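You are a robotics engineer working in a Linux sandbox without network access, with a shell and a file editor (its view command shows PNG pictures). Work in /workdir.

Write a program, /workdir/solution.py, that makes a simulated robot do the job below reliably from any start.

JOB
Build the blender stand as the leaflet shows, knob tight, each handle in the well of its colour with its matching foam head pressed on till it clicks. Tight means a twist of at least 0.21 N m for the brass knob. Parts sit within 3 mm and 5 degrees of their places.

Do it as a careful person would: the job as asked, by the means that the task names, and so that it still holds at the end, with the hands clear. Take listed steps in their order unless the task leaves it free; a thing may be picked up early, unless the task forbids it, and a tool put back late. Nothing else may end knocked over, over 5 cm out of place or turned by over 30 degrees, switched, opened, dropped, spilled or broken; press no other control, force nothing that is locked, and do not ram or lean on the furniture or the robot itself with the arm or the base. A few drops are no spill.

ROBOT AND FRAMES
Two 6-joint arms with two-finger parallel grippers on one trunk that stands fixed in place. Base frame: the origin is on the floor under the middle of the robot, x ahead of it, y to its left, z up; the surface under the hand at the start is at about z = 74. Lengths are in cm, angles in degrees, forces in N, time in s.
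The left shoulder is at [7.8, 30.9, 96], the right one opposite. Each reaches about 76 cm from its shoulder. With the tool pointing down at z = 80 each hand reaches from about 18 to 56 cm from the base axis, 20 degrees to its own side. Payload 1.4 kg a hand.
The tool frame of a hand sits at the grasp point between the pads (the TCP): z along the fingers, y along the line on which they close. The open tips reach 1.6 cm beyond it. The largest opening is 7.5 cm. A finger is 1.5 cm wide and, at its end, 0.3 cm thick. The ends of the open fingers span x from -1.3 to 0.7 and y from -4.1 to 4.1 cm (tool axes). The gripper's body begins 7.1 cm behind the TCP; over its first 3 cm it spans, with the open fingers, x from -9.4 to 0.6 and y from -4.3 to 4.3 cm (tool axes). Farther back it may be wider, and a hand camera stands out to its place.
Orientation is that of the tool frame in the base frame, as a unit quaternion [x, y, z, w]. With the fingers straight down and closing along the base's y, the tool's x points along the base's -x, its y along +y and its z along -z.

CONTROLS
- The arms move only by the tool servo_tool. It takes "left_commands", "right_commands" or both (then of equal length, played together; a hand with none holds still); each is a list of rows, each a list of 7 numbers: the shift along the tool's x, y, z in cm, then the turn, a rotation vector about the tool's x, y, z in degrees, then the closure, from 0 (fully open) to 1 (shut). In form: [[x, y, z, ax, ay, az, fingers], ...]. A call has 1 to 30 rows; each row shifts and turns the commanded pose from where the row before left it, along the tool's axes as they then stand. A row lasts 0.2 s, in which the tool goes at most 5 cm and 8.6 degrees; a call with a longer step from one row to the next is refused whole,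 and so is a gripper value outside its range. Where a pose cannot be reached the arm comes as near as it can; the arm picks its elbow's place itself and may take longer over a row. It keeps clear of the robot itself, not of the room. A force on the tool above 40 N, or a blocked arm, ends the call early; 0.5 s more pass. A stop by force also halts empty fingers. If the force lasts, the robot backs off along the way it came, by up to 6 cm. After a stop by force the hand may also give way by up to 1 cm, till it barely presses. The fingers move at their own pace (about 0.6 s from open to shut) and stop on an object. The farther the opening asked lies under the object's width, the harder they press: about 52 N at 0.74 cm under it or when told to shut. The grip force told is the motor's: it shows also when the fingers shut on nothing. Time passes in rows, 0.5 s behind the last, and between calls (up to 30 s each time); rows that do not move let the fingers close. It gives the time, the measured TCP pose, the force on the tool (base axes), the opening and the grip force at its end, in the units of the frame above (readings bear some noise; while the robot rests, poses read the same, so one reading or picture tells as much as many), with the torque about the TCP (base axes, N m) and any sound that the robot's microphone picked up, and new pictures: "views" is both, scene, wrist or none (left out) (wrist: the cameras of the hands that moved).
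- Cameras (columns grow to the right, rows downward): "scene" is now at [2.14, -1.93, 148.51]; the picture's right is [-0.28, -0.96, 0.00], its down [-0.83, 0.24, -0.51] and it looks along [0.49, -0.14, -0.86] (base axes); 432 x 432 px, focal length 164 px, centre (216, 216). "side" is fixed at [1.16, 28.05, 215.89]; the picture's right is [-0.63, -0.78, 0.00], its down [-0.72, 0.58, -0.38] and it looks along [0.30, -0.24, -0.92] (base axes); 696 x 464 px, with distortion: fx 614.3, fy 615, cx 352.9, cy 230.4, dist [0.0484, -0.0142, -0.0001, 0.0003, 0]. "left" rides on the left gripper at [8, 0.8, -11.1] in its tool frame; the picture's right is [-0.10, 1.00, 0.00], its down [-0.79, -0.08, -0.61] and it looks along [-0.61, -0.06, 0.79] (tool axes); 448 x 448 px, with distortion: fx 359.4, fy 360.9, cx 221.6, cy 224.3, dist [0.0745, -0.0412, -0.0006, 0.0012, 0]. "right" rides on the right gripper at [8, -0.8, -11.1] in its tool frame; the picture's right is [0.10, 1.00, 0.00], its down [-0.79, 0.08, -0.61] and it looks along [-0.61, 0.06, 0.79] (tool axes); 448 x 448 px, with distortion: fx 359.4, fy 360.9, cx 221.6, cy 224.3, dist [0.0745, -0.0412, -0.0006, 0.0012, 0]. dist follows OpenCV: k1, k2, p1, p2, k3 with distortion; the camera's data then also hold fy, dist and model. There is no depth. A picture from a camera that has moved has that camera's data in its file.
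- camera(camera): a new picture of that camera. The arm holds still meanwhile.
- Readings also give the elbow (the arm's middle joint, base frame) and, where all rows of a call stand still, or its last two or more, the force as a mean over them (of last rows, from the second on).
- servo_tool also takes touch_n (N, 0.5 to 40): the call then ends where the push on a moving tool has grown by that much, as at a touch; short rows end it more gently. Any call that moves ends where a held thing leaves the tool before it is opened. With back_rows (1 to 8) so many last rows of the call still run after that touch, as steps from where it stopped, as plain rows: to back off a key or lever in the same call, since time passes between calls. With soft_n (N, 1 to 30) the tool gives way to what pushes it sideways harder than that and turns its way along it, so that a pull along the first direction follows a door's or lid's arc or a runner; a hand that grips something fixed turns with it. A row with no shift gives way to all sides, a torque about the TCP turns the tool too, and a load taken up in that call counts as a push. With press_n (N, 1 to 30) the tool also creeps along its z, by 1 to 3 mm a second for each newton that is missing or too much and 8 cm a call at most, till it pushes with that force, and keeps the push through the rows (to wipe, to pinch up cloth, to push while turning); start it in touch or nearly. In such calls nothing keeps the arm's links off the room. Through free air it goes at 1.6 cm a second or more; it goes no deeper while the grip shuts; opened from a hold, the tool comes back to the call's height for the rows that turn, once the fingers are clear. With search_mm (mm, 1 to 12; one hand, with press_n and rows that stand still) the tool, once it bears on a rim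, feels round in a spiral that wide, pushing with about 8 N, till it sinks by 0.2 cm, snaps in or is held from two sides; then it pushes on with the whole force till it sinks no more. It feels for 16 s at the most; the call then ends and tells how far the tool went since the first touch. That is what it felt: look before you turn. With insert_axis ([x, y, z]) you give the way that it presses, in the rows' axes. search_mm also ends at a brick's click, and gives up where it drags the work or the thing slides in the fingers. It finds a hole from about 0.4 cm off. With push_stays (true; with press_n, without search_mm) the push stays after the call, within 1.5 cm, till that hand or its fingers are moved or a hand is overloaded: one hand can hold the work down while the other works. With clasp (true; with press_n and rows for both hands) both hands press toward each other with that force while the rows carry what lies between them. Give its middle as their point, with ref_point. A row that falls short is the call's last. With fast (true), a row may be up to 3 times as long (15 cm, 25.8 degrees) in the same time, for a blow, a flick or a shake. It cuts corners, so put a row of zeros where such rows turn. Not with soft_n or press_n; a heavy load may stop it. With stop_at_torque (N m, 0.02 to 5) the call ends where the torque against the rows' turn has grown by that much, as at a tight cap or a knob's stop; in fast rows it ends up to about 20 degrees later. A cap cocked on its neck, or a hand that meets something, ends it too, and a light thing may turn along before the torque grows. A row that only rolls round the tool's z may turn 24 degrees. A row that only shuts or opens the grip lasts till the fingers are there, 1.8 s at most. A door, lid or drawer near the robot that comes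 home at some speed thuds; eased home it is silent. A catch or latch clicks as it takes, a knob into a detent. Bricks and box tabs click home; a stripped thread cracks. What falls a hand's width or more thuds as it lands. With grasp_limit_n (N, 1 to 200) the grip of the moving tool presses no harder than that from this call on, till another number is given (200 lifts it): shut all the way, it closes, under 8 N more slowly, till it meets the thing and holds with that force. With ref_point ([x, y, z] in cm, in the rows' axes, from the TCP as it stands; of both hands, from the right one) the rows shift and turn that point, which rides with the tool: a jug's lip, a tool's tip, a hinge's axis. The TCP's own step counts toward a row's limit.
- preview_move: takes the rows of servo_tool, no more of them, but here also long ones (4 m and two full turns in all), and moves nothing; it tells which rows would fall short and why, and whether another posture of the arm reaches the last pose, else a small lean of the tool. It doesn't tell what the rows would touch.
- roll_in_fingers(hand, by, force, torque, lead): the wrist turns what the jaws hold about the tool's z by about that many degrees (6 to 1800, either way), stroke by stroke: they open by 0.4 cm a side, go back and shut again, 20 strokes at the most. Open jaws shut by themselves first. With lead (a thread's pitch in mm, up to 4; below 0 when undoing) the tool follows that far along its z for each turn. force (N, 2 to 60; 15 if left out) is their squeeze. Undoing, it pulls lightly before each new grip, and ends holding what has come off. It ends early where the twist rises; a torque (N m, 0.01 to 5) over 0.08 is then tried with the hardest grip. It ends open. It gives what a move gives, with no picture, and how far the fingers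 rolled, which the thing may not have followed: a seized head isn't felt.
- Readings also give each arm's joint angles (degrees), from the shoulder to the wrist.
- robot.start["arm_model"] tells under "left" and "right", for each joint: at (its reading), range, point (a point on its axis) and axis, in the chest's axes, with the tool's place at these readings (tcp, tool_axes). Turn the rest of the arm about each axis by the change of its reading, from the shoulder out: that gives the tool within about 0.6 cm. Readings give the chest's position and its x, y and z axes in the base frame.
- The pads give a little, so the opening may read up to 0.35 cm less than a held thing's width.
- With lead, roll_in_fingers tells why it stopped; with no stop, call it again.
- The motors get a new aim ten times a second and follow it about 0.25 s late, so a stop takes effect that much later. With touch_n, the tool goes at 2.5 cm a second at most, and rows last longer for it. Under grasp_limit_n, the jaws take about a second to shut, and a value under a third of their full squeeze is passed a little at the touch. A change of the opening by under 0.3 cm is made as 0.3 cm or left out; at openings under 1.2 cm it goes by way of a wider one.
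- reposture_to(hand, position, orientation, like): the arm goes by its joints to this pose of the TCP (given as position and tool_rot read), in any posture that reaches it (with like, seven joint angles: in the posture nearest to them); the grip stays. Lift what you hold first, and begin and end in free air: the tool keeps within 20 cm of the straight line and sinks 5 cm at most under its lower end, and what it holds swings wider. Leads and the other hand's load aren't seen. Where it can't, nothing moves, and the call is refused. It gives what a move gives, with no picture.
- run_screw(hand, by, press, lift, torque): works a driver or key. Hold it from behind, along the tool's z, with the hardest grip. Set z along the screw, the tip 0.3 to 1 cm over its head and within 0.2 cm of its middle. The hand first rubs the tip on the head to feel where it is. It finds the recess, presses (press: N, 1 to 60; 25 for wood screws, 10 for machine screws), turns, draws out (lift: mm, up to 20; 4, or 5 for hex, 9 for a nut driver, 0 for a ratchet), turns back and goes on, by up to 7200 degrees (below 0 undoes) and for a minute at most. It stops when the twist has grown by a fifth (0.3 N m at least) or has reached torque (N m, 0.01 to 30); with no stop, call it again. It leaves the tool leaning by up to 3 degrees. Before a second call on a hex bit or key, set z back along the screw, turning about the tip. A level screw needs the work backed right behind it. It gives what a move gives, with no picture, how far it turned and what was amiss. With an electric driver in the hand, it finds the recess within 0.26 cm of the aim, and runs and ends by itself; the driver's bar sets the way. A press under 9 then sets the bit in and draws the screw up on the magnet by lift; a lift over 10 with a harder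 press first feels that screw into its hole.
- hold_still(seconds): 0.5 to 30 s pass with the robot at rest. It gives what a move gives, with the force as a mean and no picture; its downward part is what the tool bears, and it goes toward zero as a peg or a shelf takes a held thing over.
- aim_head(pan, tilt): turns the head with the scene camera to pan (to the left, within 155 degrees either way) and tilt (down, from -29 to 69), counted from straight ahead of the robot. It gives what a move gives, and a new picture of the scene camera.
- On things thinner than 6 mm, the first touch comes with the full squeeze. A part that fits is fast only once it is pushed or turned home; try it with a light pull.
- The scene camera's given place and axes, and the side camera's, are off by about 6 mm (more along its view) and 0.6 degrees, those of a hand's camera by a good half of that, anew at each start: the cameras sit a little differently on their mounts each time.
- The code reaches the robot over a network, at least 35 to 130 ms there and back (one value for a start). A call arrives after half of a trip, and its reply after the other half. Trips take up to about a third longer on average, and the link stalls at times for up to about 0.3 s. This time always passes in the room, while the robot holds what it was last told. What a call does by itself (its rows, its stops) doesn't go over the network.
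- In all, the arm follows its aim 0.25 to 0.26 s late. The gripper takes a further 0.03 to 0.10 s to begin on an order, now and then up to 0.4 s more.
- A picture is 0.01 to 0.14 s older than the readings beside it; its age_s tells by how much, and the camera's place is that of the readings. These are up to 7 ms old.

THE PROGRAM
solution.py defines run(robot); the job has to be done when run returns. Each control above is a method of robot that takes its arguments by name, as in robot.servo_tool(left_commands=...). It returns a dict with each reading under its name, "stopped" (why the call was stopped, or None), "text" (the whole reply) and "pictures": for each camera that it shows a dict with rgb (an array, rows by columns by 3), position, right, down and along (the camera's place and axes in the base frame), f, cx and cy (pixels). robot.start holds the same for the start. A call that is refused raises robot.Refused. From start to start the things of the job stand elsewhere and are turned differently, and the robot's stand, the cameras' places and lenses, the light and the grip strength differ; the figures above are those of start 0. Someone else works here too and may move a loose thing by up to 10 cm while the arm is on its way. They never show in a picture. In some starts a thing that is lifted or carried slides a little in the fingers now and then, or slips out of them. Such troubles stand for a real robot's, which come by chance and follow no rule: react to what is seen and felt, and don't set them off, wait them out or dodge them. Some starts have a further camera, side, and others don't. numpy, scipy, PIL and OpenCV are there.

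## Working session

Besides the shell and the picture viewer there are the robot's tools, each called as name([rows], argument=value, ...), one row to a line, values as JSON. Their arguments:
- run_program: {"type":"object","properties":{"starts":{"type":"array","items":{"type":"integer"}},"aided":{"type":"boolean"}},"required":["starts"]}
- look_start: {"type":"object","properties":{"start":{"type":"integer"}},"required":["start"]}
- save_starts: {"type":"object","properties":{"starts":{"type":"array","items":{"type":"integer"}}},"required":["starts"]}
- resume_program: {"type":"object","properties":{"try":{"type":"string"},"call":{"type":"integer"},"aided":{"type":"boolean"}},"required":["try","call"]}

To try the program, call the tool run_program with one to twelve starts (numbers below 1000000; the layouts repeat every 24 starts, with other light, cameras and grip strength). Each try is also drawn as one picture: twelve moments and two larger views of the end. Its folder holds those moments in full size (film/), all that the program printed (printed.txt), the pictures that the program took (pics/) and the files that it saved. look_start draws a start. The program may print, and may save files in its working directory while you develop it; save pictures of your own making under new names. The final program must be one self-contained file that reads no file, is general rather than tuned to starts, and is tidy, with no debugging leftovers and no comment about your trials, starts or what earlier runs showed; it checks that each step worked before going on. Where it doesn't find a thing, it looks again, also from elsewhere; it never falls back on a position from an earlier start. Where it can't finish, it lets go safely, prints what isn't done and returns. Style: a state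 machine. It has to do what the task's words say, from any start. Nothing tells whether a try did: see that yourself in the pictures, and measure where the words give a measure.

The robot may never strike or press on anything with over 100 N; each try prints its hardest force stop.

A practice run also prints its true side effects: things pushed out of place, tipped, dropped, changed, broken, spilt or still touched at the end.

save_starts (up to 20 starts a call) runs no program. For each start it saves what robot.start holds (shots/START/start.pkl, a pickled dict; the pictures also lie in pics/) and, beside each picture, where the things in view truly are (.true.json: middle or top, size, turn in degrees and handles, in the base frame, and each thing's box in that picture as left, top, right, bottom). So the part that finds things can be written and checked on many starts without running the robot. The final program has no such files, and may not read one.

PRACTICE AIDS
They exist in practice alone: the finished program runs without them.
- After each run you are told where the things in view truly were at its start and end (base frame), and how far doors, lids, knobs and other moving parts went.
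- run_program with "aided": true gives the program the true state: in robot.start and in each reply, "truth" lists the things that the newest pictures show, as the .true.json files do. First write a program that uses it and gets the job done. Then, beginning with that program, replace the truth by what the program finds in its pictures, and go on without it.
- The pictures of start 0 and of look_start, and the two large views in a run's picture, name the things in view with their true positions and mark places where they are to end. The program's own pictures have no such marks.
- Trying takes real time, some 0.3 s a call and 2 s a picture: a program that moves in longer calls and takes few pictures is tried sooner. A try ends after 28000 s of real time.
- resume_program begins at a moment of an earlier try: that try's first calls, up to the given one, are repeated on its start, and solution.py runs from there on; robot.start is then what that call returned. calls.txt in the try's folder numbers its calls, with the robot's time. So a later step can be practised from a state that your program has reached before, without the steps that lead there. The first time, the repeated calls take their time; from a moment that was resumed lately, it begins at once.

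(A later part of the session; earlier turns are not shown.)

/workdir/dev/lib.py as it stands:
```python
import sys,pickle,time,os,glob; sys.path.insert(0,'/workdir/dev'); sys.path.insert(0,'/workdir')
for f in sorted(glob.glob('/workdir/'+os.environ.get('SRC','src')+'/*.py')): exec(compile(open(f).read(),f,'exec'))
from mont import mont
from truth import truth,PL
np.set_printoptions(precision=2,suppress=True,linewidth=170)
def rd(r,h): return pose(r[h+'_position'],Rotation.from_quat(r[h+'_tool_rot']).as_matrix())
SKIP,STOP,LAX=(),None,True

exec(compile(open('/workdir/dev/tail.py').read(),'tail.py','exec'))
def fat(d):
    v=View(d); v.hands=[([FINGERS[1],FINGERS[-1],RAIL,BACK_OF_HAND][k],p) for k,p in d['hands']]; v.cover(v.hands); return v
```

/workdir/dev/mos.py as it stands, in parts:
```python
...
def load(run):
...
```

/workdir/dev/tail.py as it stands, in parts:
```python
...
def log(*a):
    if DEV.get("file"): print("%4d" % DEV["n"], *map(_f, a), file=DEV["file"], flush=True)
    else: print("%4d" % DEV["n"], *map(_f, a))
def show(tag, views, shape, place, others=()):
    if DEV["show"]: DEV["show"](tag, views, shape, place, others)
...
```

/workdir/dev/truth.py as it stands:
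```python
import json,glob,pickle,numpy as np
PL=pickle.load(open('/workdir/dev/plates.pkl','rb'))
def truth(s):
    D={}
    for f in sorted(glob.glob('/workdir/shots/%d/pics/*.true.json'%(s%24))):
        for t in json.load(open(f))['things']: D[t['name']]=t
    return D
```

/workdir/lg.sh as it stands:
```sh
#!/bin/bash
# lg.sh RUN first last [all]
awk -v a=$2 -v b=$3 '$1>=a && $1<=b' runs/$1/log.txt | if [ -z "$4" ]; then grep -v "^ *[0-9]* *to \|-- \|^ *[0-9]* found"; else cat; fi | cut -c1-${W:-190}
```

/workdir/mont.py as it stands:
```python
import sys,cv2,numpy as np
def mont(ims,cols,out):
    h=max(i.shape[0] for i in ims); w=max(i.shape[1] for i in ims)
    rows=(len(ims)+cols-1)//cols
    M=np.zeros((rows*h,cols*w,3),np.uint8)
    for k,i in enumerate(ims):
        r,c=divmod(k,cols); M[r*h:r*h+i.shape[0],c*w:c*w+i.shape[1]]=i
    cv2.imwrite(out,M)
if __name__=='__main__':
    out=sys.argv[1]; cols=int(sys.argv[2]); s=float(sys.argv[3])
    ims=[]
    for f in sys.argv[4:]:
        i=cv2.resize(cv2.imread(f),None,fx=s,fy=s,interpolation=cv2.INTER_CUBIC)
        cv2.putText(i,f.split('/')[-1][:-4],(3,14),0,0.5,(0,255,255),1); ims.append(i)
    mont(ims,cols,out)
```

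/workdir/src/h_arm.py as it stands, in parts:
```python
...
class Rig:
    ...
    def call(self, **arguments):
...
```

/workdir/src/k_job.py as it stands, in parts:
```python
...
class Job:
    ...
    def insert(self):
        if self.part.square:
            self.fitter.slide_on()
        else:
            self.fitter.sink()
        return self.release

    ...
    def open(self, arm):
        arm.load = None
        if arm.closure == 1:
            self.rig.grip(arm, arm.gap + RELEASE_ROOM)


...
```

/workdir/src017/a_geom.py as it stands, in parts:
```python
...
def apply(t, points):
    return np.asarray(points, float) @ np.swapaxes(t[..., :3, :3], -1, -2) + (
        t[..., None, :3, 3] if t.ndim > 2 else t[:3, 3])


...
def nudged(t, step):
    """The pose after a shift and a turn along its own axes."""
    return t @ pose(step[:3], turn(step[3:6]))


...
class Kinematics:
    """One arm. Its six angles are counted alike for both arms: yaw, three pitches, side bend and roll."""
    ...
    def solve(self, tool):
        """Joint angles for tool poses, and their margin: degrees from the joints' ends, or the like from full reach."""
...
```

```bash
cd /workdir && ./lg.sh 017_start41 0 70 all | cut -c1-200; ./lg.sh 017_start6 52 75 all | cut -c1-220
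```

```text
   0 -- survey 
  52 plate [45.62 -11.71 76.58] 0.72 16 [[1.28 0.53 0.30 1.82 1.79 0.52] [0.75 -0.26 0.83 -0.38 0.10 -4.13]]
  52 found disc 0.92 [51.43 -45.77 75.86] 0.00
  52 found teal handle 0.84 [36.72 17.92 79.17] 0.00
  52 found blue handle 0.90 [29.37 -13.90 78.99] 0.00
  52 found purple handle 0.82 [47.35 7.34 78.87] 0.00
  52 found pink handle 0.82 [44.64 18.02 79.16] 0.00
  52 found knob 0.84 [52.41 3.45 75.73] 0.00
  52 found teal head 0.86 [37.34 -30.90 76.03] 0.00
  52 found blue head 0.84 [23.57 -13.37 75.15] 0.00
  52 found purple head 0.79 [25.44 -18.58 75.84] 0.00
  52 found pink head 0.74 [29.27 -42.89 75.86] 0.00
  52 found red head 0.87 [31.40 -35.86 75.80] 0.00
  52 found orange head 0.83 [40.05 -47.22 75.40] 0.00
  52 found yellow head 0.86 [57.29 -30.51 75.90] 0.00
  52 found green head 0.83 [45.67 -29.75 76.10] 0.00
  52 found red handle 0.70 [25.17 0.29 78.28] 0.00
  52 found orange handle 0.71 [56.97 17.49 78.80] 0.00
  52 found yellow handle 0.67 [29.93 2.38 78.88] 0.00
  52 found green handle 0.68 [25.80 -8.50 78.90] 0.00
  52 found spacer 0.67 [49.81 13.80 76.35] 0.00
  52 found sleeve 0.50 [60.02 2.72 76.34] 45.37
  52 shut in []
  52 -- choose 
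  52 -- locate spacer
  57 inspect spacer [49.70 13.80 74.77] slope 0.02 yaw 24.83 share 0.95 72 like 0.81 [0.02 0.02 0.02 0.02 67.36] [1.74 1.74 1.74 1.76 1.02]
  57   bore [0.78 0.78]
  57 -- plan spacer
  57 -- approach spacer
  57 pick left cost 3.75 angles [-28.36 57.20 67.03 61.49 -34.61 -99.97] tilt 35.02
  60 hover [0.00 0.00 0.00] share 0.00 0
  60 PRINT Trouble: the spacer isn't where it was.
  60 -- recover spacer
  60 -- open_up spacer
  60 -- choose spacer
  60 -- locate spacer
  65 inspect spacer [49.63 13.70 74.80] slope 0.03 yaw 25.12 share 1.00 93 like 0.89 [0.03 0.03 0.03] [1.89 1.89 1.89]
  65   bore [0.79 0.82]
  65 -- plan spacer
  65 -- approach spacer
  65 pick left cost 4.20 angles [-28.51 57.34 66.71 61.97 -34.57 -100.50] tilt 35.03
  68 hover [0.00 0.00 0.00] share 0.00 0
  68 PRINT Trouble: the spacer isn't where it was.
  68 -- recover spacer
  68 -- open_up spacer
  68 -- choose spacer
  68 -- locate spacer
  52 plate [56.02 -0.96 76.59] 1.17 17 [[1.48 0.37 0.45 1.14 0.35 -0.80] [0.84 0.20 0.04 -1.25 -0.28 0.43]]
  52 found disc 0.90 [61.88 -34.27 76.15] 0.00
  52 found blue handle 0.88 [40.13 9.27 78.87] 0.00
  52 found pink handle 0.75 [34.79 24.83 79.01] 0.00
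  52 found red handle 0.88 [55.50 27.52 79.10] 0.00
  52 found orange handle 0.81 [66.09 28.29 79.09] 0.00
  52 found yellow handle 0.90 [55.99 12.18 78.87] 0.00
  52 found spacer 0.88 [57.33 18.61 76.61] 0.00
  52 found knob 0.89 [39.63 3.79 75.72] 0.00
  52 found teal head 0.87 [48.01 -23.48 76.05] 0.00
  52 found blue head 0.85 [39.28 -13.93 75.85] 0.00
  52 found purple head 0.85 [39.24 -18.82 75.86] 0.00
  52 found pink head 0.87 [39.54 -32.14 75.80] 0.00
  52 found red head 0.85 [34.18 -28.76 75.42] 0.00
  52 found orange head 0.89 [48.94 -36.51 75.70] 0.00
  52 found yellow head 0.90 [40.53 -23.77 75.90] 0.00
  52 found green head 0.77 [34.28 -9.07 75.19] 0.00
  52 found sleeve 0.83 [35.42 31.87 76.95] 0.00
  52 found teal handle 0.64 [42.06 26.37 79.17] 0.00
  52 found purple handle 0.60 [34.29 -4.41 78.23] 0.00
  52 found green handle 0.59 [33.90 5.79 78.12] 0.00
  52 shut in []
  52 -- choose 
  52 -- locate spacer
  57 inspect spacer [57.38 18.56 74.75] slope 0.02 yaw 38.19 share 0.97 88 like 0.90 [0.02 0.02 0.01] [1.87 1.87 1.87]
  57   bore [0.89 0.76]
  57 -- plan spacer
  57 -- approach spacer
  57 pick left cost 0.89 angles [-11.78 43.88 98.91 -2.68 3.23 3.84] tilt 39.99
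  60 hover [-0.02 0.06 -0.19] share 0.99 100
  60 -- grasp spacer
  64 grasp: miss [3.53 -0.14 -0.33 0.52 6.94 -0.51] gap 0.00 of 2.80 force [6.12 -5.09 17.55] moved [-0.80 -0.05 0.30 0.24 -2.21 0.33] sag [0.13 0.57 0.43 -0.38 0.01 0.00]
  64 PRINT Trouble: the fingers missed the spacer.
  64 -- recover spacer
  64 -- open_up spacer
  65 -- choose spacer
  65 -- locate spacer
  69 inspect spacer [57.36 18.52 74.76] slope 0.04 yaw 37.81 share 0.96 92 like 0.89 [0.04 0.04 0.04] [1.85 1.85 1.85]
  69   bore [0.83 0.74]
  69 -- plan spacer
  69 -- approach spacer
  69 pick left cost 0.96 angles [-11.79 43.87 98.91 -2.65 3.44 4.17] tilt 39.99
  72 hover [-0.01 0.10 -0.20] share 0.99 98
  72 -- grasp spacer
```

View /workdir/runs/017_start36/film.png

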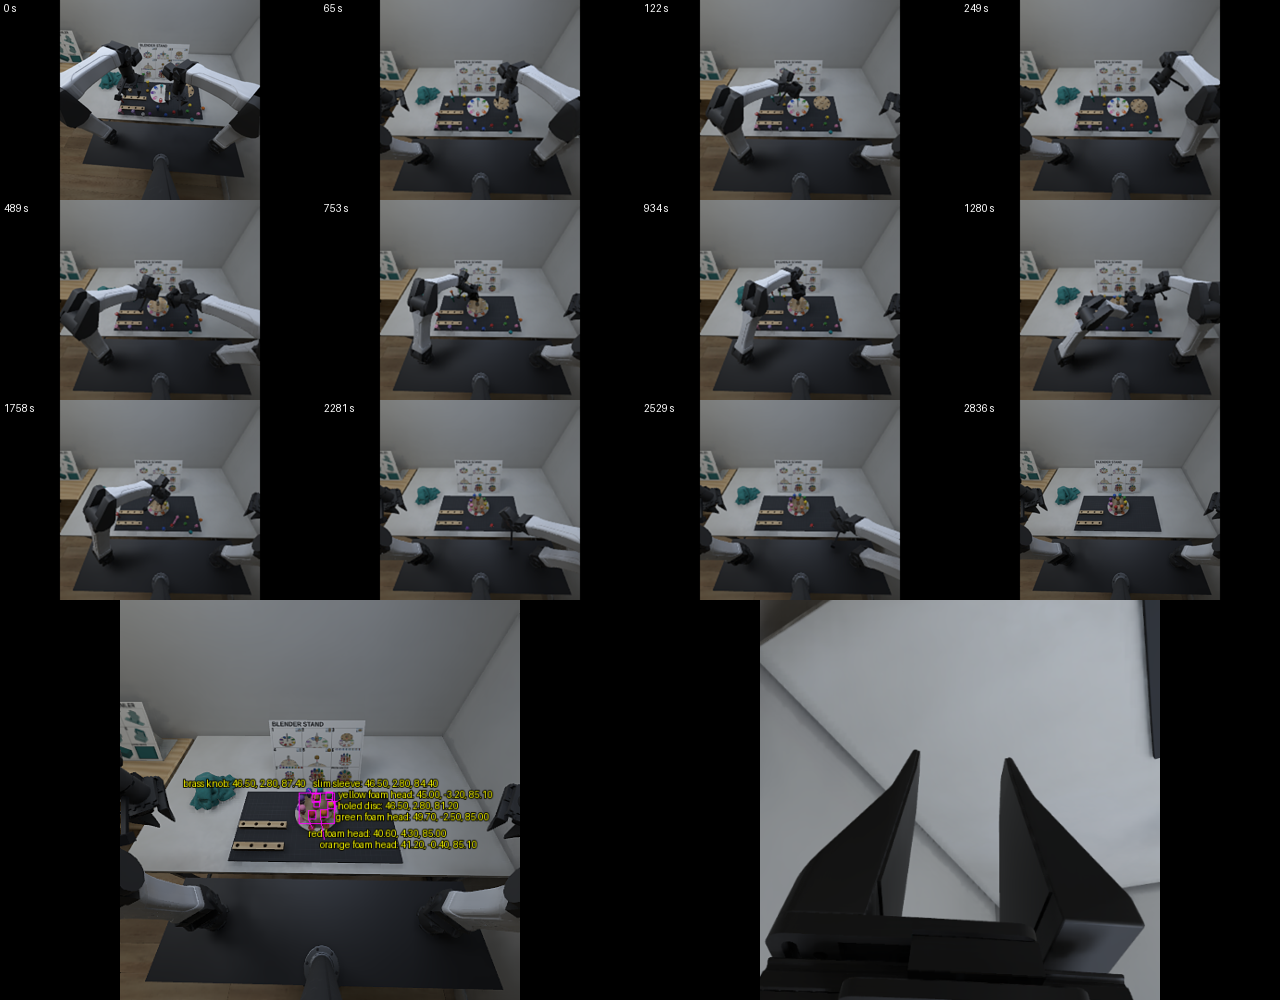

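```bash
cd /workdir && for s in 6 15 36; do echo "== $s"; grep -n "grasp: miss\|^ *[0-9]* pick\|hover" runs/017_start$s/log.txt | awk '/pick/{p=$0} /hover/{h=$0} /grasp/{print p; print "     " h " | " $0}' | sed 's/^[0-9]*: *//; s/ [0-9]*: *[0-9]* / /g' | cut -c1-260 | paste - - | awk '{$1=$1; print}' | sed 's/angles//; s/share//; s/grasp: //; s/moved.*sag/sag/' | cut -c1-270 | grep -v "miss \[-\?0\.[012][0-9] -\?0\.[012][0-9] -\?0\.[012]" ; done
```

```text
== 6
57 pick left cost 0.89  [-11.78 43.88 98.91 -2.68 3.23 3.84] tilt 39.99 hover [-0.02 0.06 -0.19]  0.99 100 | miss [3.53 -0.14 -0.33 0.52 6.94 -0.51] gap 0.00 of 2.80 force [6.12 -5.09 17.55] sag [0.13 0.57 0.43 -0.38 0.01 0.00]
516 pick right cost 0.51  [52.53 25.95 118.34 -3.95 1.22 2.28] tilt 39.67 hover [0.41 0.55 -0.26]  0.92 81 | miss [-0.58 0.06 0.10 0.01 -0.47 0.02] gap 2.42 of 2.50 force [0.23 0.01 2.47] sag [0.65 1.48 -1.72 0.63 2.07 2.28]
612 pick right cost 1.57  [42.35 60.47 61.10 9.09 9.43 8.01] tilt 50.01 hover [0.21 0.01 0.18]  0.94 74 | miss [-0.73 0.04 -0.08 -0.20 -0.76 -0.07] gap 2.42 of 2.50 force [-0.12 0.56 2.73] sag [-0.21 1.75 -2.55 1.48 2.11 1.64]
== 15
554 pick right cost 0.59  [61.35 57.13 61.06 22.04 0.06 1.72] tilt 39.77 hover [0.38 0.54 0.17]  0.82 72 | miss [-2.21 -0.03 -0.12 -0.18 -1.72 0.28] gap 0.00 of 2.50 force [-4.49 -7.67 1.51] sag [-0.27 2.45 -1.45 1.33 1.83 1.91]
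== 36
622 pick left cost 0.38  [-13.47 -17.66 156.74 20.40 14.59 33.87] tilt 25.00 hover [-0.19 0.06 0.31]  0.86 85 | miss [-0.52 0.79 -0.42 -0.29 0.19 1.10] gap 0.00 of 2.50 force [-0.76 0.12 2.04] sag [3.34 1.49 -0.84 1.39 2.68 4.69]
728 pick left cost 0.31  [13.14 -16.25 154.69 25.60 12.19 36.42] tilt 19.99 hover [-0.03 -0.05 0.26]  0.93 86 | miss [-0.21 0.35 -0.00 0.45 0.75 -0.27] gap 2.46 of 2.50 force [-1.15 -1.37 2.44] sag [2.43 3.14 -2.61 0.41 1.19 4.69]
```

```bash
cd /workdir/dev && cat > t25.py <<'E'
# command chain from rows vs readings, from the log alone
from lib import *
run='/workdir/runs/'+sys.argv[1]; h=sys.argv[2]; L=pickle.load(open(run+'/log.pkl','rb'))
kin=Kinematics(h,L[0][2]['arm_model'][h]); cmd=rd(L[0][2],h); a,b,st=(int(x) for x in sys.argv[3:6]); last=-99
for i,(n,k,r) in enumerate(L):
    rows=k.get(h+'_commands')
    if not rows: continue
    for row in rows: cmd=nudged(cmd,np.array(row[:6]))
    T=rd(r,h); extra=[l for l in r["text"].split("\n") if not re.match(r"(t:|left|right|chest|head pan)", l)]
    rest=len(rows)>1 and not np.any(np.abs(np.array(rows[-2:])[:,:6])>1e-6)
    if a<=i<=b and (rest and i-last>=st or r['stopped'] or extra):
        last=i; print(i,len(rows),'dq',kin.solve(cmd)[0]-kin.solve(T)[0],'dp',cmd[:3,3]-T[:3,3],'at',np.round(T[:3,3]),(r['stopped'] or '')[:60],str(extra)[:100] if extra else '')
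    if r['stopped'] or 'out of reach' in r['text']: cmd=T
E
python t25.py 017_start36 left 0 800 22
```

```text
59 11 dq [ 0.13  0.25 -0.1  -0.6   0.29  0.59] dp [0.23 0.05 0.02] at [46. 31. 84.]  
81 3 dq [ 0.05  0.48 -0.24 -0.47  0.45  0.35] dp [ 0.18 -0.18 -0.1 ] at [45.  3. 91.]  
103 3 dq [-0.01  0.4  -0.52 -0.59  0.43 -0.23] dp [ 0.28 -0.34  0.12] at [45.  3. 81.]  
143 18 dq [ 0.11  0.05  0.31 -1.53  0.61  0.2 ] dp [ 0.22 -0.11  0.21] at [39. 14. 95.]  
194 16 dq [ 0.56  0.24 -0.15 -1.03  0.85 -0.17] dp [ 0.35 -0.11  0.31] at [35. 10. 96.]  
231 10 dq [ 0.19  0.02  0.14 -0.65  0.6   0.33] dp [ 0.14 -0.04  0.08] at [48. 16. 82.]  
253 3 dq [ 0.08  0.02  0.41 -1.72  0.22 -0.35] dp [ 0.24 -0.19  0.22] at [45.  3. 90.]  
275 3 dq [ 0.27  0.33 -0.31  0.48 -0.05 -0.22] dp [ 0.11  0.21 -0.14] at [45.  2. 90.]  
297 23 dq [ 0.48  0.04 -0.22 -0.12  0.36  1.03] dp [0.38 0.21 0.15] at [46.  4. 90.]  
319 20 dq [-0.06  0.1  -0.01  0.15  1.66 -1.09] dp [-0.24 -0.44 -0.34] at [45.  2. 90.]  
341 2 dq [ 0.13  0.44 -0.82 -1.23  1.57 -1.07] dp [ 0.43 -0.92  0.03] at [44.  2. 89.]  
369 5 dq [ 0.13  0.33 -0.18  0.48 -0.42 -0.39] dp [ 0.    0.24 -0.21] at [44.  2. 94.]  
392 2 dq [ 0.02 -0.4  -0.07 -3.35 -0.35 -0.44] dp [ 1.23 -0.74  0.82] at [46.  2. 90.]  
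413 23 dq [  4.18   9.09 -16.2   20.68  26.2   72.71] dp [ 0.55  0.25 -0.06] at [45.  3. 89.] stopped in row 11 (left hand): the torque grew by the amount ['stopped in row 11 (left hand): the torque grew by the amount asked; the commanded pose is now the 
435 3 dq [-0.02 -0.11  1.42  0.14  2.28  4.89] dp [-1.11  0.24 -0.75] at [46.  2. 89.]  
457 4 dq [ 0.07 -0.7   0.81 -0.62  1.2   2.6 ] dp [-0.23 -0.01  0.15] at [46.  2. 89.]  
479 6 dq [-0.11  0.61 -0.81  1.53  1.63  2.34] dp [-0.51 -0.15 -0.3 ] at [52.  1. 90.]  
501 4 dq [-0.21  0.61 -0.82  0.88  1.28  2.13] dp [-0.28 -0.31 -0.21] at [52.  1. 84.]  
523 3 dq [-0.11  0.97 -1.34  0.4   0.66  2.05] dp [ 0.12 -0.24 -0.17] at [51.  5. 91.]  
545 3 dq [-0.08  0.95 -0.98  0.14  0.62  1.81] dp [ 0.11 -0.21 -0.33] at [52.  6. 85.]  
567 26 dq [-0.13 -1.28  2.75 -1.37  1.82  0.32] dp [-0.54  0.12 -0.15] at [49. -5. 90.]  
589 3 dq [-0.03 -1.1   3.07 -2.76  2.07  1.45] dp [-0.46  0.22 -0.19] at [48. -3. 89.]  
611 3 dq [-0.06 -0.91  3.01 -3.09  2.73  1.37] dp [-0.45 -0.02 -0.26] at [48. -3. 85.]  
636 15 dq [ 0.67  0.56 -0.7   0.73 -0.8   3.24] dp [0.39 0.69 0.02] at [29. 18. 84.]  
658 3 dq [ 0.65  1.08 -1.38  0.75  2.13  2.1 ] dp [ 0.34 -0.09 -0.14] at [47.  9. 88.]  
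682 6 dq [ 0.33  2.33 -3.59  2.77  1.44  3.16] dp [ 0.29  0.03 -0.27] at [53. 15. 88.]  
704 3 dq [ 0.16 -0.01  0.32  0.37  1.37  2.23] dp [-0.23  0.05 -0.17] at [45. -3. 89.]  
730 19 dq [ 3.24  5.03 -3.11 -0.58  1.93  6.12] dp [1.42 1.12 0.17] at [24. 31. 88.]  
752 4 dq [1.22 0.6  0.05 1.56 2.2  2.23] dp [-0.36  0.72 -0.82] at [43.  8. 89.]  
771 17 dq [  1.99  41.4  -10.24 -66.9    4.3    3.53] dp [-0.91  1.2   1.32] at [43.  7. 85.] stopped in row 5 (left hand): the force on the tool passed i ['stops so far: 1, the hardest at 58 N', 'stopped in row 5 (left hand): the force on the tool passed
772 3 dq [-0.14 -0.73  0.02  1.56 -0.27  0.58] dp [-0.1   0.08 -0.11] at [43.  8. 86.]  ['stops so far: 1, the hardest at 58 N']
774 26 dq [-0.01  0.4   0.08 -0.62 -0.64 -0.7 ] dp [ 0.19 -0.04 -0.33] at [ 36. -14.  82.]  ['stops so far: 1, the hardest at 58 N']
775 3 dq [-0.01  0.58 -0.26 -0.45 -0.6  -0.81] dp [ 0.21 -0.11 -0.32] at [ 36. -14.  81.]  ['stops so far: 1, the hardest at 58 N']
776 3 dq [-0.02  0.52 -0.14 -0.55 -0.58 -0.51] dp [ 0.19 -0.09 -0.33] at [ 36. -14.  81.]  ['stops so far: 1, the hardest at 58 N']
777 3 dq [-0.06  0.31  0.22 -0.79 -0.77 -0.52] dp [ 0.18 -0.04 -0.3 ] at [ 36. -14.  80.]  ['stops so far: 1, the hardest at 58 N']
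778 3 dq [ 0.04  0.78 -0.69 -0.2  -0.64 -0.47] dp [ 0.3  -0.11 -0.31] at [ 36. -14.  80.]  ['stops so far: 1, the hardest at 58 N']
779 3 dq [-0.05  0.59 -0.28 -0.52 -0.75 -0.55] dp [ 0.23 -0.1  -0.32] at [ 36. -14.  79.]  ['stops so far: 1, the hardest at 58 N']
780 3 dq [-0.02  0.48 -0.05 -0.6  -0.93 -0.5 ] dp [ 0.26 -0.   -0.33] at [ 36. -14.  79.]  ['stops so far: 1, the hardest at 58 N']
781 3 dq [ 0.06  0.59 -0.35 -0.47 -0.77 -0.47] dp [ 0.33 -0.05 -0.29] at [ 36. -14.  78.]  ['stops so far: 1, the hardest at 58 N']
782 3 dq [ 0.04  0.62 -0.45 -0.49 -0.75 -0.44] dp [ 0.34 -0.11 -0.26] at [ 36. -14.  78.]  ['stops so far: 1, the hardest at 58 N']
783 3 dq [-0.    0.44 -0.02 -0.88 -0.86 -0.43] dp [ 0.32 -0.08 -0.28] at [ 36. -14.  78.]  ['stops so far: 1, the hardest at 58 N']
784 3 dq [ 0.19  0.61 -0.41 -0.33 -0.25 -0.53] dp [ 0.28 -0.04 -0.3 ] at [ 36. -14.  78.]  ['stops so far: 1, the hardest at 58 N']
785 3 dq [ 0.04  0.71 -0.5  -0.32 -0.1  -0.5 ] dp [ 0.14 -0.16 -0.35] at [ 36. -14.  77.]  ['stops so far: 1, the hardest at 58 N']
786 3 dq [ 0.05  0.91 -0.4  -0.63 -0.1  -0.49] dp [ 0.15 -0.15 -0.55] at [ 36. -14.  77.]  ['stops so far: 1, the hardest at 58 N']
787 4 dq [-0.    0.88 -0.69 -0.04 -0.22 -0.57] dp [ 0.1  -0.11 -0.43] at [ 36. -14.  77.]  ['stops so far: 1, the hardest at 58 N']
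788 6 dq [ 0.14  0.2  -1.16  1.37 -0.37 -0.07] dp [0.19 0.14 0.3 ] at [ 36. -14.  82.]  ['stops so far: 1, the hardest at 58 N']
789 21 dq [-0.16 -0.84  0.93 -1.13 -0.51  0.06] dp [ 0.15 -0.04  0.38] at [57. 26. 94.]  ['stops so far: 1, the hardest at 58 N']
790 1 dq [-0.17 -0.8   0.83 -0.74 -0.53  0.01] dp [ 0.03 -0.02  0.37] at [57. 26. 94.]  ['stops so far: 1, the hardest at 58 N']
791 21 dq [ 0.04 -0.68  0.32 -0.42  0.04 -0.96] dp [ 0.05 -0.06  0.39] at [51. 27. 91.]  ['stops so far: 1, the hardest at 58 N']
792 1 dq [ 0.03 -0.69  0.34 -0.31 -0.01 -0.71] dp [ 0.   -0.03  0.37] at [51. 27. 92.]  ['stops so far: 1, the hardest at 58 N']
793 1 dq [ 0.05 -0.67  0.38 -0.27  0.08 -0.48] dp [-0.04 -0.02  0.32] at [51. 27. 92.]  ['stops so far: 1, the hardest at 58 N']
794 5 dq [ 0.21  0.15 -0.02  0.85  0.32  0.26] dp [-0.34  0.13 -0.26] at [58. 27. 88.]  ['stops so far: 1, the hardest at 58 N']
795 1 dq [0.21 0.06 0.18 0.64 0.32 0.26] dp [-0.34  0.13 -0.26] at [58. 27. 88.]  ['stops so far: 1, the hardest at 58 N']
796 5 dq [ 0.09 -0.2   0.91 -0.86 -0.15 -0.25] dp [-0.1   0.12 -0.21] at [58. 28. 84.]  ['stops so far: 1, the hardest at 58 N']
797 4 dq [ 0.08 -0.34  0.65 -0.55 -0.38 -0.56] dp [-0.06  0.14  0.02] at [58. 28. 84.]  ['stops so far: 1, the hardest at 58 N']
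798 3 dq [ 0.15 -0.29  1.1  -0.99 -0.52 -0.58] dp [-0.14  0.26 -0.21] at [58. 27. 83.]  ['stops so far: 1, the hardest at 58 N']
799 4 dq [ 0.15 -0.33  1.06 -0.92 -0.39 -0.5 ] dp [-0.14  0.22 -0.17] at [58. 28. 83.]  ['stops so far: 1, the hardest at 58 N']
800 6 dq [ 0.09 -0.81  0.43  0.36 -0.11 -0.22] dp [-0.24  0.11  0.4 ] at [58. 28. 88.]  ['stops so far: 1, the hardest at 58 N']
```

```bash
cd /workdir/dev && cat > t26.py <<'E'
from lib import *
run='/workdir/runs/'+sys.argv[1]; h=sys.argv[2]; L=pickle.load(open(run+'/log.pkl','rb'))
kin=Kinematics(h,L[0][2]['arm_model'][h]); cmd=rd(L[0][2],h); a,b=(int(x) for x in sys.argv[3:5])
for i,(n,k,r) in enumerate(L):
    rows=k.get(h+'_commands')
    if not rows: continue
    for row in rows: cmd=nudged(cmd,np.array(row[:6]))
    T=rd(r,h)
    if a<=i<=b: print(i,len(rows),'q',np.round(kin.solve(T)[0],1),'dq',np.round(kin.solve(cmd)[0]-kin.solve(T)[0],1),'p',T[:3,3],'F',np.round(r.get(h+'_mean force',r[h+'_wrist_force']),0),'Tz',r[h+'_ft_torque'][2],'gap',r[h+'_finger_gap'],(r['stopped'] or '')[:50])
    if r['stopped'] or 'out of reach' in r['text']: cmd=T
E
python t26.py 017_start6 left 58 78;  python t26.py 017_start36 left 408 424; cd ..; ./lg.sh 017_start36 355 470 all | cut -c1-230 | grep -v "   to "
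```

```text
58 1 q [-14.1  29.6  96.   21.5   1.2   2.8] dq [ 0.1  0.2 -0.2 -0.2  0.1 -0.4] p [52.36 18.22 87.  ] F [-4.  0.  1.] Tz -0.03 gap 4.6 
59 7 q [-13.4  37.4  95.9   5.1   2.8   4.6] dq [ 0.2  0.1  0.2 -0.8  0.5  0.5] p [57.09 17.35 83.64] F [-0. -1.  2.] Tz 0.11 gap 4.6 
60 1 q [-13.4  37.3  96.1   4.8   2.8   4.6] dq [ 0.2  0.1  0.1 -0.6  0.5  0.5] p [57.1  17.35 83.64] F [-0. -0.  3.] Tz 0.1 gap 4.6 
61 5 q [-13.2  41.8  98.3  -1.3   2.8   4.8] dq [ 0.1  0.4  0.5 -2.2  0.2  0.4] p [56.93 17.57 79.78] F [ 1. -2.  9.] Tz 0.19 gap 4.6 
62 4 q [-13.4  41.9  98.5  -3.1   2.7   4.7] dq [ 0.2  1.1  0.6 -2.   0.4  0.5] p [57.4  17.35 79.92] F [-1. -3. 23.] Tz 0.36 gap 4.6 
63 4 q [-13.4  42.8  98.4 -10.4   2.7   4.7] dq [0.3 1.3 1.  4.1 0.3 0.5] p [59.68 16.78 80.99] F [ 3. -5. 28.] Tz 0.38 gap 4.6 
64 4 q [-13.4  43.1  98.3 -12.8   3.    4.9] dq [0.3 1.  1.1 6.4 0.  0.3] p [60.37 16.49 81.4 ] F [ 6. -5. 18.] Tz 0.27 gap 0.0 
65 4 q [-13.4  43.2  97.9 -12.5   3.    4.8] dq [0.4 0.9 1.5 6.1 0.1 0.4] p [60.49 16.46 81.48] F [ 6. -5. 18.] Tz 0.28 gap 3.7 
66 25 q [-23.3  55.   50.9  70.5  -8.7 106.5] dq [-0.1 -0.6  0.6 -0.9 -0.8  0.5] p [55.97 15.79 87.11] F [10. -5.  0.] Tz 0.07 gap 3.7 
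67 1 q [-23.3  55.   51.   70.2  -8.8 106.5] dq [-0.1 -0.6  0.5 -0.6 -0.7  0.5] p [56.06 15.78 87.12] F [ 9. -4.  1.] Tz 0.08 gap 3.7 
68 21 q [-13.9  30.4  96.7  20.7   0.9   3. ] dq [ 0.1  0.3 -0.1 -0.5  0.4 -0.5] p [52.21 18.54 86.08] F [ 0. -1.  2.] Tz 0.01 gap 3.7 
69 1 q [-13.9  30.5  96.5  20.6   0.9   2.9] dq [ 0.1  0.2  0.  -0.4  0.5 -0.4] p [52.3  18.52 86.09] F [-0. -0.  3.] Tz -0.01 gap 3.7 
70 1 q [-13.9  30.6  96.6  20.6   1.    2.9] dq [ 0.1  0.1 -0.  -0.4  0.3 -0.5] p [52.29 18.49 86.06] F [-4.  1.  1.] Tz -0.02 gap 4.6 
71 7 q [-13.2  38.   96.4   4.6   3.2   5.1] dq [ 0.1  0.1  0.2 -0.7  0.3  0.4] p [56.89 17.53 82.94] F [-0. -1.  2.] Tz 0.08 gap 4.6 
72 1 q [-13.2  38.   96.4   4.6   3.2   5.1] dq [ 0.1  0.1  0.2 -0.7  0.3  0.4] p [56.89 17.53 82.93] F [-0. -0.  3.] Tz 0.08 gap 4.6 
73 5 q [-13.1  42.4  98.5  -2.6   3.2   5.1] dq [ 0.  -0.1  0.4 -0.9 -0.1  0.2] p [57.07 17.53 79.34] F [-0. -1.  3.] Tz 0.09 gap 4.6 
74 3 q [-13.2  43.   98.7  -3.8   3.2   5.1] dq [ 0.1 -0.1  0.4 -0.7 -0.1  0.2] p [57.21 17.46 79.02] F [-2.  0.  3.] Tz 0.07 gap 4.6 
75 3 q [-13.1  43.7  98.8  -4.5   3.1   5.1] dq [ 0.  -0.   0.5 -0.9 -0.   0.3] p [57.25 17.54 78.54] F [-0. -1.  3.] Tz 0.09 gap 4.6 
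76 4 q [-13.1  43.7  99.   -4.9   3.2   5.1] dq [-0.  -0.   0.3 -0.6 -0.2  0.2] p [57.26 17.55 78.51] F [ 0. -0.  5.] Tz 0.07 gap 2.66 
77 6 q [-13.   37.5  96.8   3.4   3.4   5.2] dq [ 0.1 -0.7  0.2  0.4  0.3  0.4] p [57.24 17.57 83.41] F [-0. -0. -4.] Tz 0.08 gap 2.66 
78 1 q [-13.   37.4  97.    3.2   3.5   5.2] dq [ 0.  -0.5  0.   0.6  0.1  0.4] p [57.24 17.57 83.46] F [ 3. -1. -3.] Tz 0.06 gap 2.66 
408 23 q [-30.6  42.4  66.   57.7  22.7  60.6] dq [-0.   0.  -0.1  0.9  0.9  0.5] p [46.38  2.76 89.36] F [-9.  4. -3.] Tz 0.17 gap 2.92 
409 2 q [-30.6  42.3  66.2  57.5  22.6  60.4] dq [-0.1  0.2 -0.3  1.1  1.   0.6] p [46.42  2.8  89.39] F [-0.  0.  0.] Tz 0.0 gap 3.82 
410 21 q [-37.8  40.2  70.1  54.1 -20.3 -61.8] dq [-0.1  0.5 -0.9  1.4 -0.5 -0.9] p [45.75  1.83 89.32] F [-7.  7. -1.] Tz -0.06 gap 3.82 
411 3 q [-37.8  40.8  68.9  55.3 -20.4 -62. ] dq [-0.1 -0.   0.2  0.3 -0.5 -0.7] p [45.73  1.89 89.35] F [-6.  6. -1.] Tz -0.07 gap 3.82 
412 2 q [-37.8  40.7  69.2  54.9 -20.4 -62.2] dq [-0.1  0.  -0.1  0.8 -0.6 -0.5] p [45.78  1.84 89.27] F [ 3. -2.  2.] Tz -0.05 gap 2.92 
413 23 q [-34.8  33.4  82.3  38.2  -2.8 -11.7] dq [  4.2   9.1 -16.2  20.7  26.2  72.7] p [45.32  2.57 89.32] F [ 1. -0. -0.] Tz -0.1 gap 2.92 stopped in row 11 (left hand): the torque grew by 
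414 2 q [-34.9  33.5  82.1  38.3  -3.6 -13.6] dq [ 0.  -0.1  0.2 -0.1  0.8  1.9] p [45.42  2.55 89.38] F [-1.  1. -0.] Tz -0.09 gap 3.88 
415 10 q [-37.8  40.7  68.9  55.4 -21.2 -64.3] dq [-0.2 -0.1  0.4  0.2  0.1  1.6] p [45.96  1.96 89.4 ] F [-4.  4. -0.] Tz -0.08 gap 3.88 
416 3 q [-37.7  41.   68.6  56.1 -21.1 -63.8] dq [-0.2 -0.4  1.1 -0.6  0.2  2.7] p [45.8   2.11 89.29] F [-7.  6. -1.] Tz 0.02 gap 3.88 
417 2 q [-37.7  41.   68.5  55.7 -21.  -63.8] dq [-0.2 -0.4  1.2 -0.2  0.1  2.7] p [45.95  1.94 89.36] F [-3.  2.  1.] Tz 0.03 gap 2.88 
418 3 q [-37.9  41.7  67.7  56.7 -21.2 -64.9] dq [-0.2  0.3  1.5  1.3  0.7  0.9] p [45.84  1.91 89.15] F [-4.  3.  8.] Tz -0.28 gap 2.88 
419 3 q [-38.   41.3  68.3  56.1 -21.5 -64.9] dq [-0.1  0.1  1.3  0.8  1.4  2.5] p [45.88  1.92 89.19] F [ 4. -4. 12.] Tz -0.02 gap 2.88 
420 3 q [-37.9  41.1  68.6  55.8 -21.4 -64.8] dq [-0.1  0.   1.4  0.4  1.6  3.1] p [45.92  1.95 89.24] F [ 5. -5. 10.] Tz 0.14 gap 2.88 
421 3 q [-37.9  40.8  69.1  55.3 -21.3 -64.7] dq [-0.1  0.1  1.2  0.6  1.9  3.6] p [45.91  1.93 89.25] F [ 5. -5. 10.] Tz 0.16 gap 2.88 
422 3 q [-37.8  40.8  69.1  55.3 -21.3 -64.6] dq [-0.2 -0.   1.4  0.2  2.1  4.1] p [45.94  1.98 89.25] F [ 2. -2.  7.] Tz 0.29 gap 2.88 
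423 3 q [-37.9  40.5  69.8  54.5 -21.2 -63.9] dq [-0.1  0.2  1.   0.6  2.2  4.1] p [45.91  1.94 89.26] F [ 5. -5.  9.] Tz 0.24 gap 2.88 
424 3 q [-37.7  40.6  69.7  54.5 -20.9 -63.2] dq [-0.2 -0.1  1.4  0.3  2.1  4.1] p [45.96  2.02 89.21] F [ 0. -2.  9.] Tz 0.28 gap 2.88 
 357   stroke 2221.33 False twist 0.15 F [-9.50 0.01 -4.12] miss [0.04 -0.61 0.17 1.29 -0.47 -1.72] gap 2.92
 361 PRINT Trouble: the fingers missed the knob.
 361 -- recover knob
 361 -- open_up knob
 362 -- choose knob
 362 -- locate knob
 367 inspect knob [45.14 4.84 86.77] slope 16.08 yaw 0.98 share 0.56 102 like 0.85 [16.08 18.11 24.12 39.35 65.21 132.91 169.47] [1.41 0.69 0.62 0.64 0.81 0.65 0.85]
 367 -- plan knob
 367 -- approach knob
 367 pick left cost 0.04 angles [-32.73 37.16 75.75 48.18 -0.72 -2.66] tilt 18.92
 370 hover [-0.12 0.10 -0.01] share 0.66 66
 370 -- grasp knob
 374 grasp: miss [-0.01 0.10 -0.07 -0.81 -0.31 0.27] gap 2.88 of 2.96 force [-0.10 -0.17 3.43] moved [0.01 0.04 0.03 -0.34 -0.02 0.20] sag [0.07 0.20 -0.21 0.04 0.48 -0.27]
 375 -- heft knob
 376 held [0.15 -0.12 -0.13 -4.47 -8.28 0.10] share 0.93 80 gap 2.88
 376 -- carry knob
 376 put True [46.06 4.22 86.39] slope 0.00 angles [-32.46 33.06 84.44 37.21 1.05 0.52] tilt 25.31
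 377 -- align knob
 377 observer 44.87 [-28.73 -3.78 7.76]
 379   sight: change [0.04 -0.05 -0.14 -0.31 -0.87 -0.15] share 0.86 92 at [-0.81 0.19 2.40 0.38 0.99 -0.23] [4.00 4.00]
 383   sight: change [0.00 0.02 0.06 0.00 0.08 -0.18] share 0.78 86 at [-0.13 0.10 1.65 0.15 0.74 -0.14] [4.00 0.10]
 383 -- screw_on knob
 391   turner 60.00 -60.00
 393   stroke 59.10 False twist 0.17 F [-11.65 5.40 -9.46] miss [0.07 0.57 -0.15 -1.09 0.37 0.49] gap 2.92
 398   stroke 179.30 False twist 0.13 F [-8.84 4.85 0.21] miss [-0.41 0.43 -0.12 -0.69 -1.04 0.33] gap 2.96
 403   stroke 298.89 False twist 0.14 F [-8.51 3.94 -2.55] miss [-0.13 0.43 0.01 -0.87 -0.41 0.40] gap 2.92
 408   stroke 418.42 False twist 0.21 F [-8.85 4.24 -2.93] miss [-0.18 0.39 -0.07 -0.71 -0.37 0.33] gap 2.92
 413    TEXT stopped in row 11 (left hand): the torque grew by the amount asked; the commanded pose is now the measured one [stopped in row 11 (left hand): the torque grew by the amount aske
 413   stroke 467.17 True twist -0.10 F [1.00 -0.10 -0.20] miss [0.22 -0.04 -0.11 0.44 0.57 -0.21] gap 2.92
 455   wring [0 -0.44 -0.14 0.02 0.04 0.15 0.12 0.14 0.15 0.20 0.22 0.19 0.14 0.18 0.23 0.25 0.22 0.17 0.29 0.29 0.34 0.29 0.29 0.30 0.30 0.23 0.32 0.29 0.34 0.25 0.29 0.27 0.27 0.29 0.29 0.
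 456 -- release knob
 458 -- check knob
 459   stand moved [0.44 -0.19 0.00 -0.00 -0.00 -4.45] 0.60 72
 459 check knob [-0.02 -0.03 0.07] slope 0.05 yaw -5.69 share 0.79 83 sz 0.02 [0.10 4.00]
 459 -- choose knob
 459 -- locate teal handle
 463 inspect teal handle [51.11 27.20 74.80] slope 0.00 yaw -0.00 share 0.91 106 like 0.74 [0.00 0.00 0.00 35.20 90.34] [1.65 1.65 1.65 1.05 1.07]
 463 -- plan teal handle
 463 -- approach teal handle
 463 pick left cost 0.06 angles [-3.43 32.79 99.00 23.22 0.66 1.42] tilt 25.00
 466 hover [-0.03 0.09 -0.05] share 0.87 83
 466 -- grasp teal handle
 470 grasp: miss [-0.28 0.02 -0.02 0.15 0.07 0.35] gap 2.44 of 2.50 force [-6.22 0.20 1.22] moved [-0.05 -0.00 0.01 0.11 -0.04 0.48] sag [-0.05 1.53 -2.58 1.66 0.84 2.25]
```

```bash
cd /workdir && python - <<'E'
import sys,glob,pickle,os; sys.path.insert(0,'.')
open('dev/pic.py','w').write('''import sys,glob,pickle,os,cv2; sys.path.insert(0,'/workdir')
from mont import mont
# pic.py RUN call[:cam] ... -> v/show.png (whole pictures)
run='/workdir/runs/'+sys.argv[1]; L=pickle.load(open(run+'/log.pkl','rb'))
num=dict(zip([i for i,l in enumerate(L) if l[2]['pictures']],sorted({int(os.path.basename(f).split('_')[0]) for f in glob.glob(run+'/pics/*.png')})))
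ims=[]
for a in sys.argv[2:]:
    i=int(a.split(':')[0]); i=max(k for k in num if k<=i)
    for c in L[i][2]['pictures']:
        if ':' in a and c[0]!=a.split(':')[1][0]: continue
        im=cv2.resize(cv2.imread('%s/pics/%03d_%s.png'%(run,num[i],c)),(448,448)); im=(255*(im/255.)**0.7).astype('uint8'); cv2.putText(im,'%d %s'%(i,c),(3,16),0,.6,(0,0,255),2); ims.append(im)
mont(ims,min(3,len(ims)),'/workdir/v/show.png')
''')
E
python dev/pic.py 017_start6 55 57 60 67 69 72
```

```text
(no output)
```

View /workdir/v/show.png

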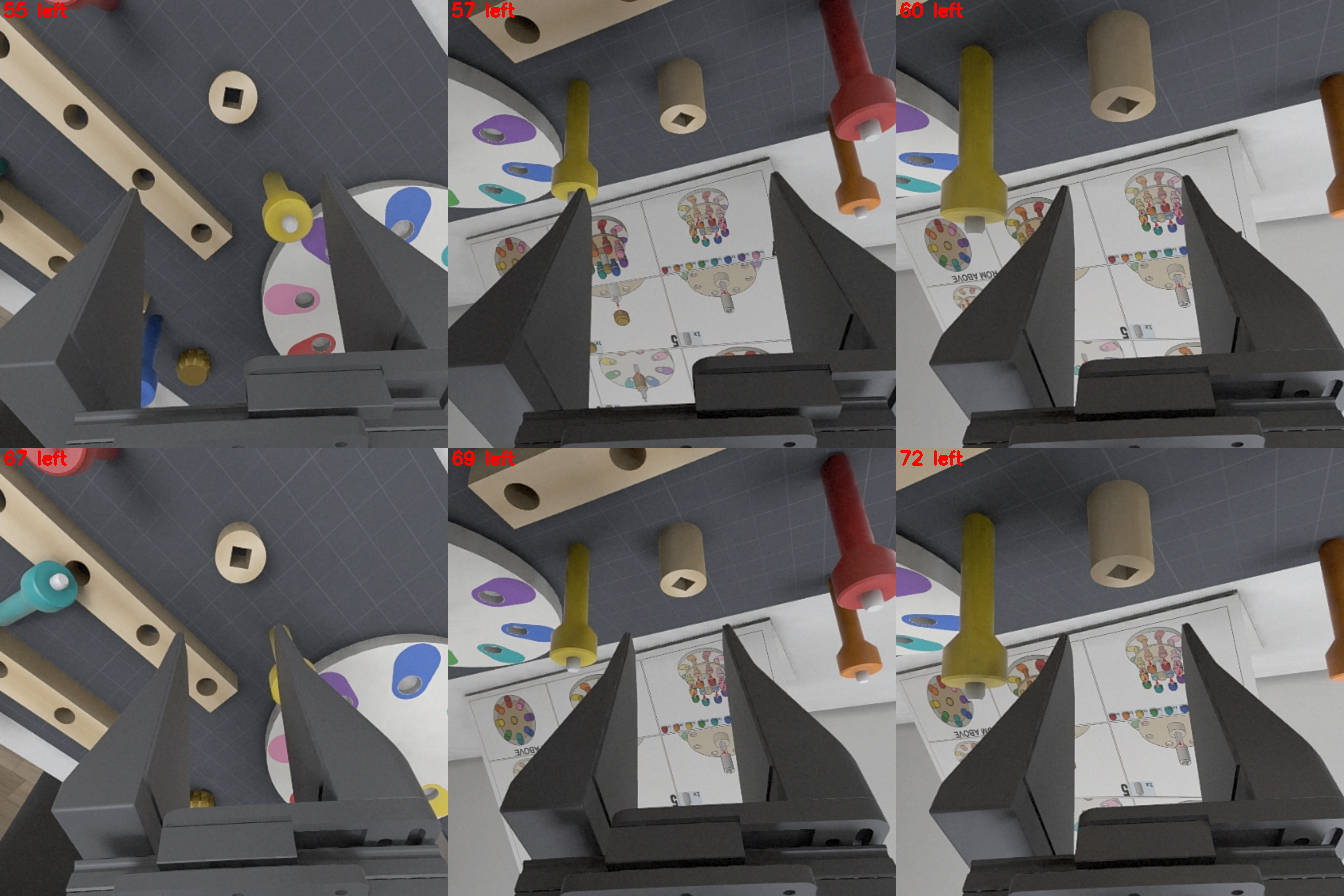

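```bash
cd /workdir && grep -n "teal handle\|seek" runs/017_start6/log.txt | head -12 | cut -c1-200; cd dev; python - <<'E'
from lib import *
L=pickle.load(open('/workdir/runs/017_start6/log.pkl','rb'))
for i in (60,61,62,63,73,75):
    T=rd(L[i][2],'left'); print(i,apply(T,[[8,.8,-11.1],[0,0,-11.1],[-4.4,0,-16.6]]).ravel())
for i in (55,67): p=L[i][2]['pictures']['left']; print(p['position'],p['right'],p['down'],p['along'])
E
cd ..; ls runs/017_start6/film; python dev/pic.py 017_start6 4 6 8 10 12 14
```

```text
20:  52 found teal handle 0.64 [42.06 26.37 79.17] 0.00
257: 413 -- locate teal handle
258: 418 inspect teal handle [41.97 26.29 75.28] slope 62.80 yaw 15.19 share 0.93 100 like 0.86 [0.00 8.27 3.61 62.80 65.11] [0.69 0.81 0.85 1.78 1.58]
259: 418 -- plan teal handle
260: 418 -- approach teal handle
263: 421 -- grasp teal handle
265: 426 -- heft teal handle
267: 427 -- carry teal handle
269: 428 -- align teal handle
280: 438 -- insert teal handle
302: 459 -- release teal handle
303: 461 -- check teal handle
60 [44.69 22.35 86.6  50.05 19.59 91.92 49.65 19.6  98.95]
61 [44.54 22.55 82.86 49.95 19.77 88.12 49.61 19.76 95.16]
62 [44.93 22.34 82.66 50.21 19.59 88.07 49.69 19.61 95.1 ]
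63 [47.   21.84 82.21 51.64 19.24 88.24 50.35 19.44 95.16]
73 [44.69 22.61 82.33 50.05 19.81 87.63 49.66 19.81 94.66]
75 [44.84 22.58 81.42 50.16 19.8  86.77 49.71 19.81 93.8 ]
[ 58.85  18.33 100.84] [ 0.71 -0.71  0.01] [-0.65 -0.65  0.39] [-0.27 -0.28 -0.92]
[60.38 20.13 99.48] [ 0.7  -0.71  0.  ] [-0.63 -0.62  0.47] [-0.33 -0.34 -0.88]
00_0s.png
01_68s.png
02_125s.png
03_257s.png
04_505s.png
05_781s.png
06_968s.png
07_1329s.png
08_1817s.png
09_2353s.png
10_2611s.png
11_3054s.png
```

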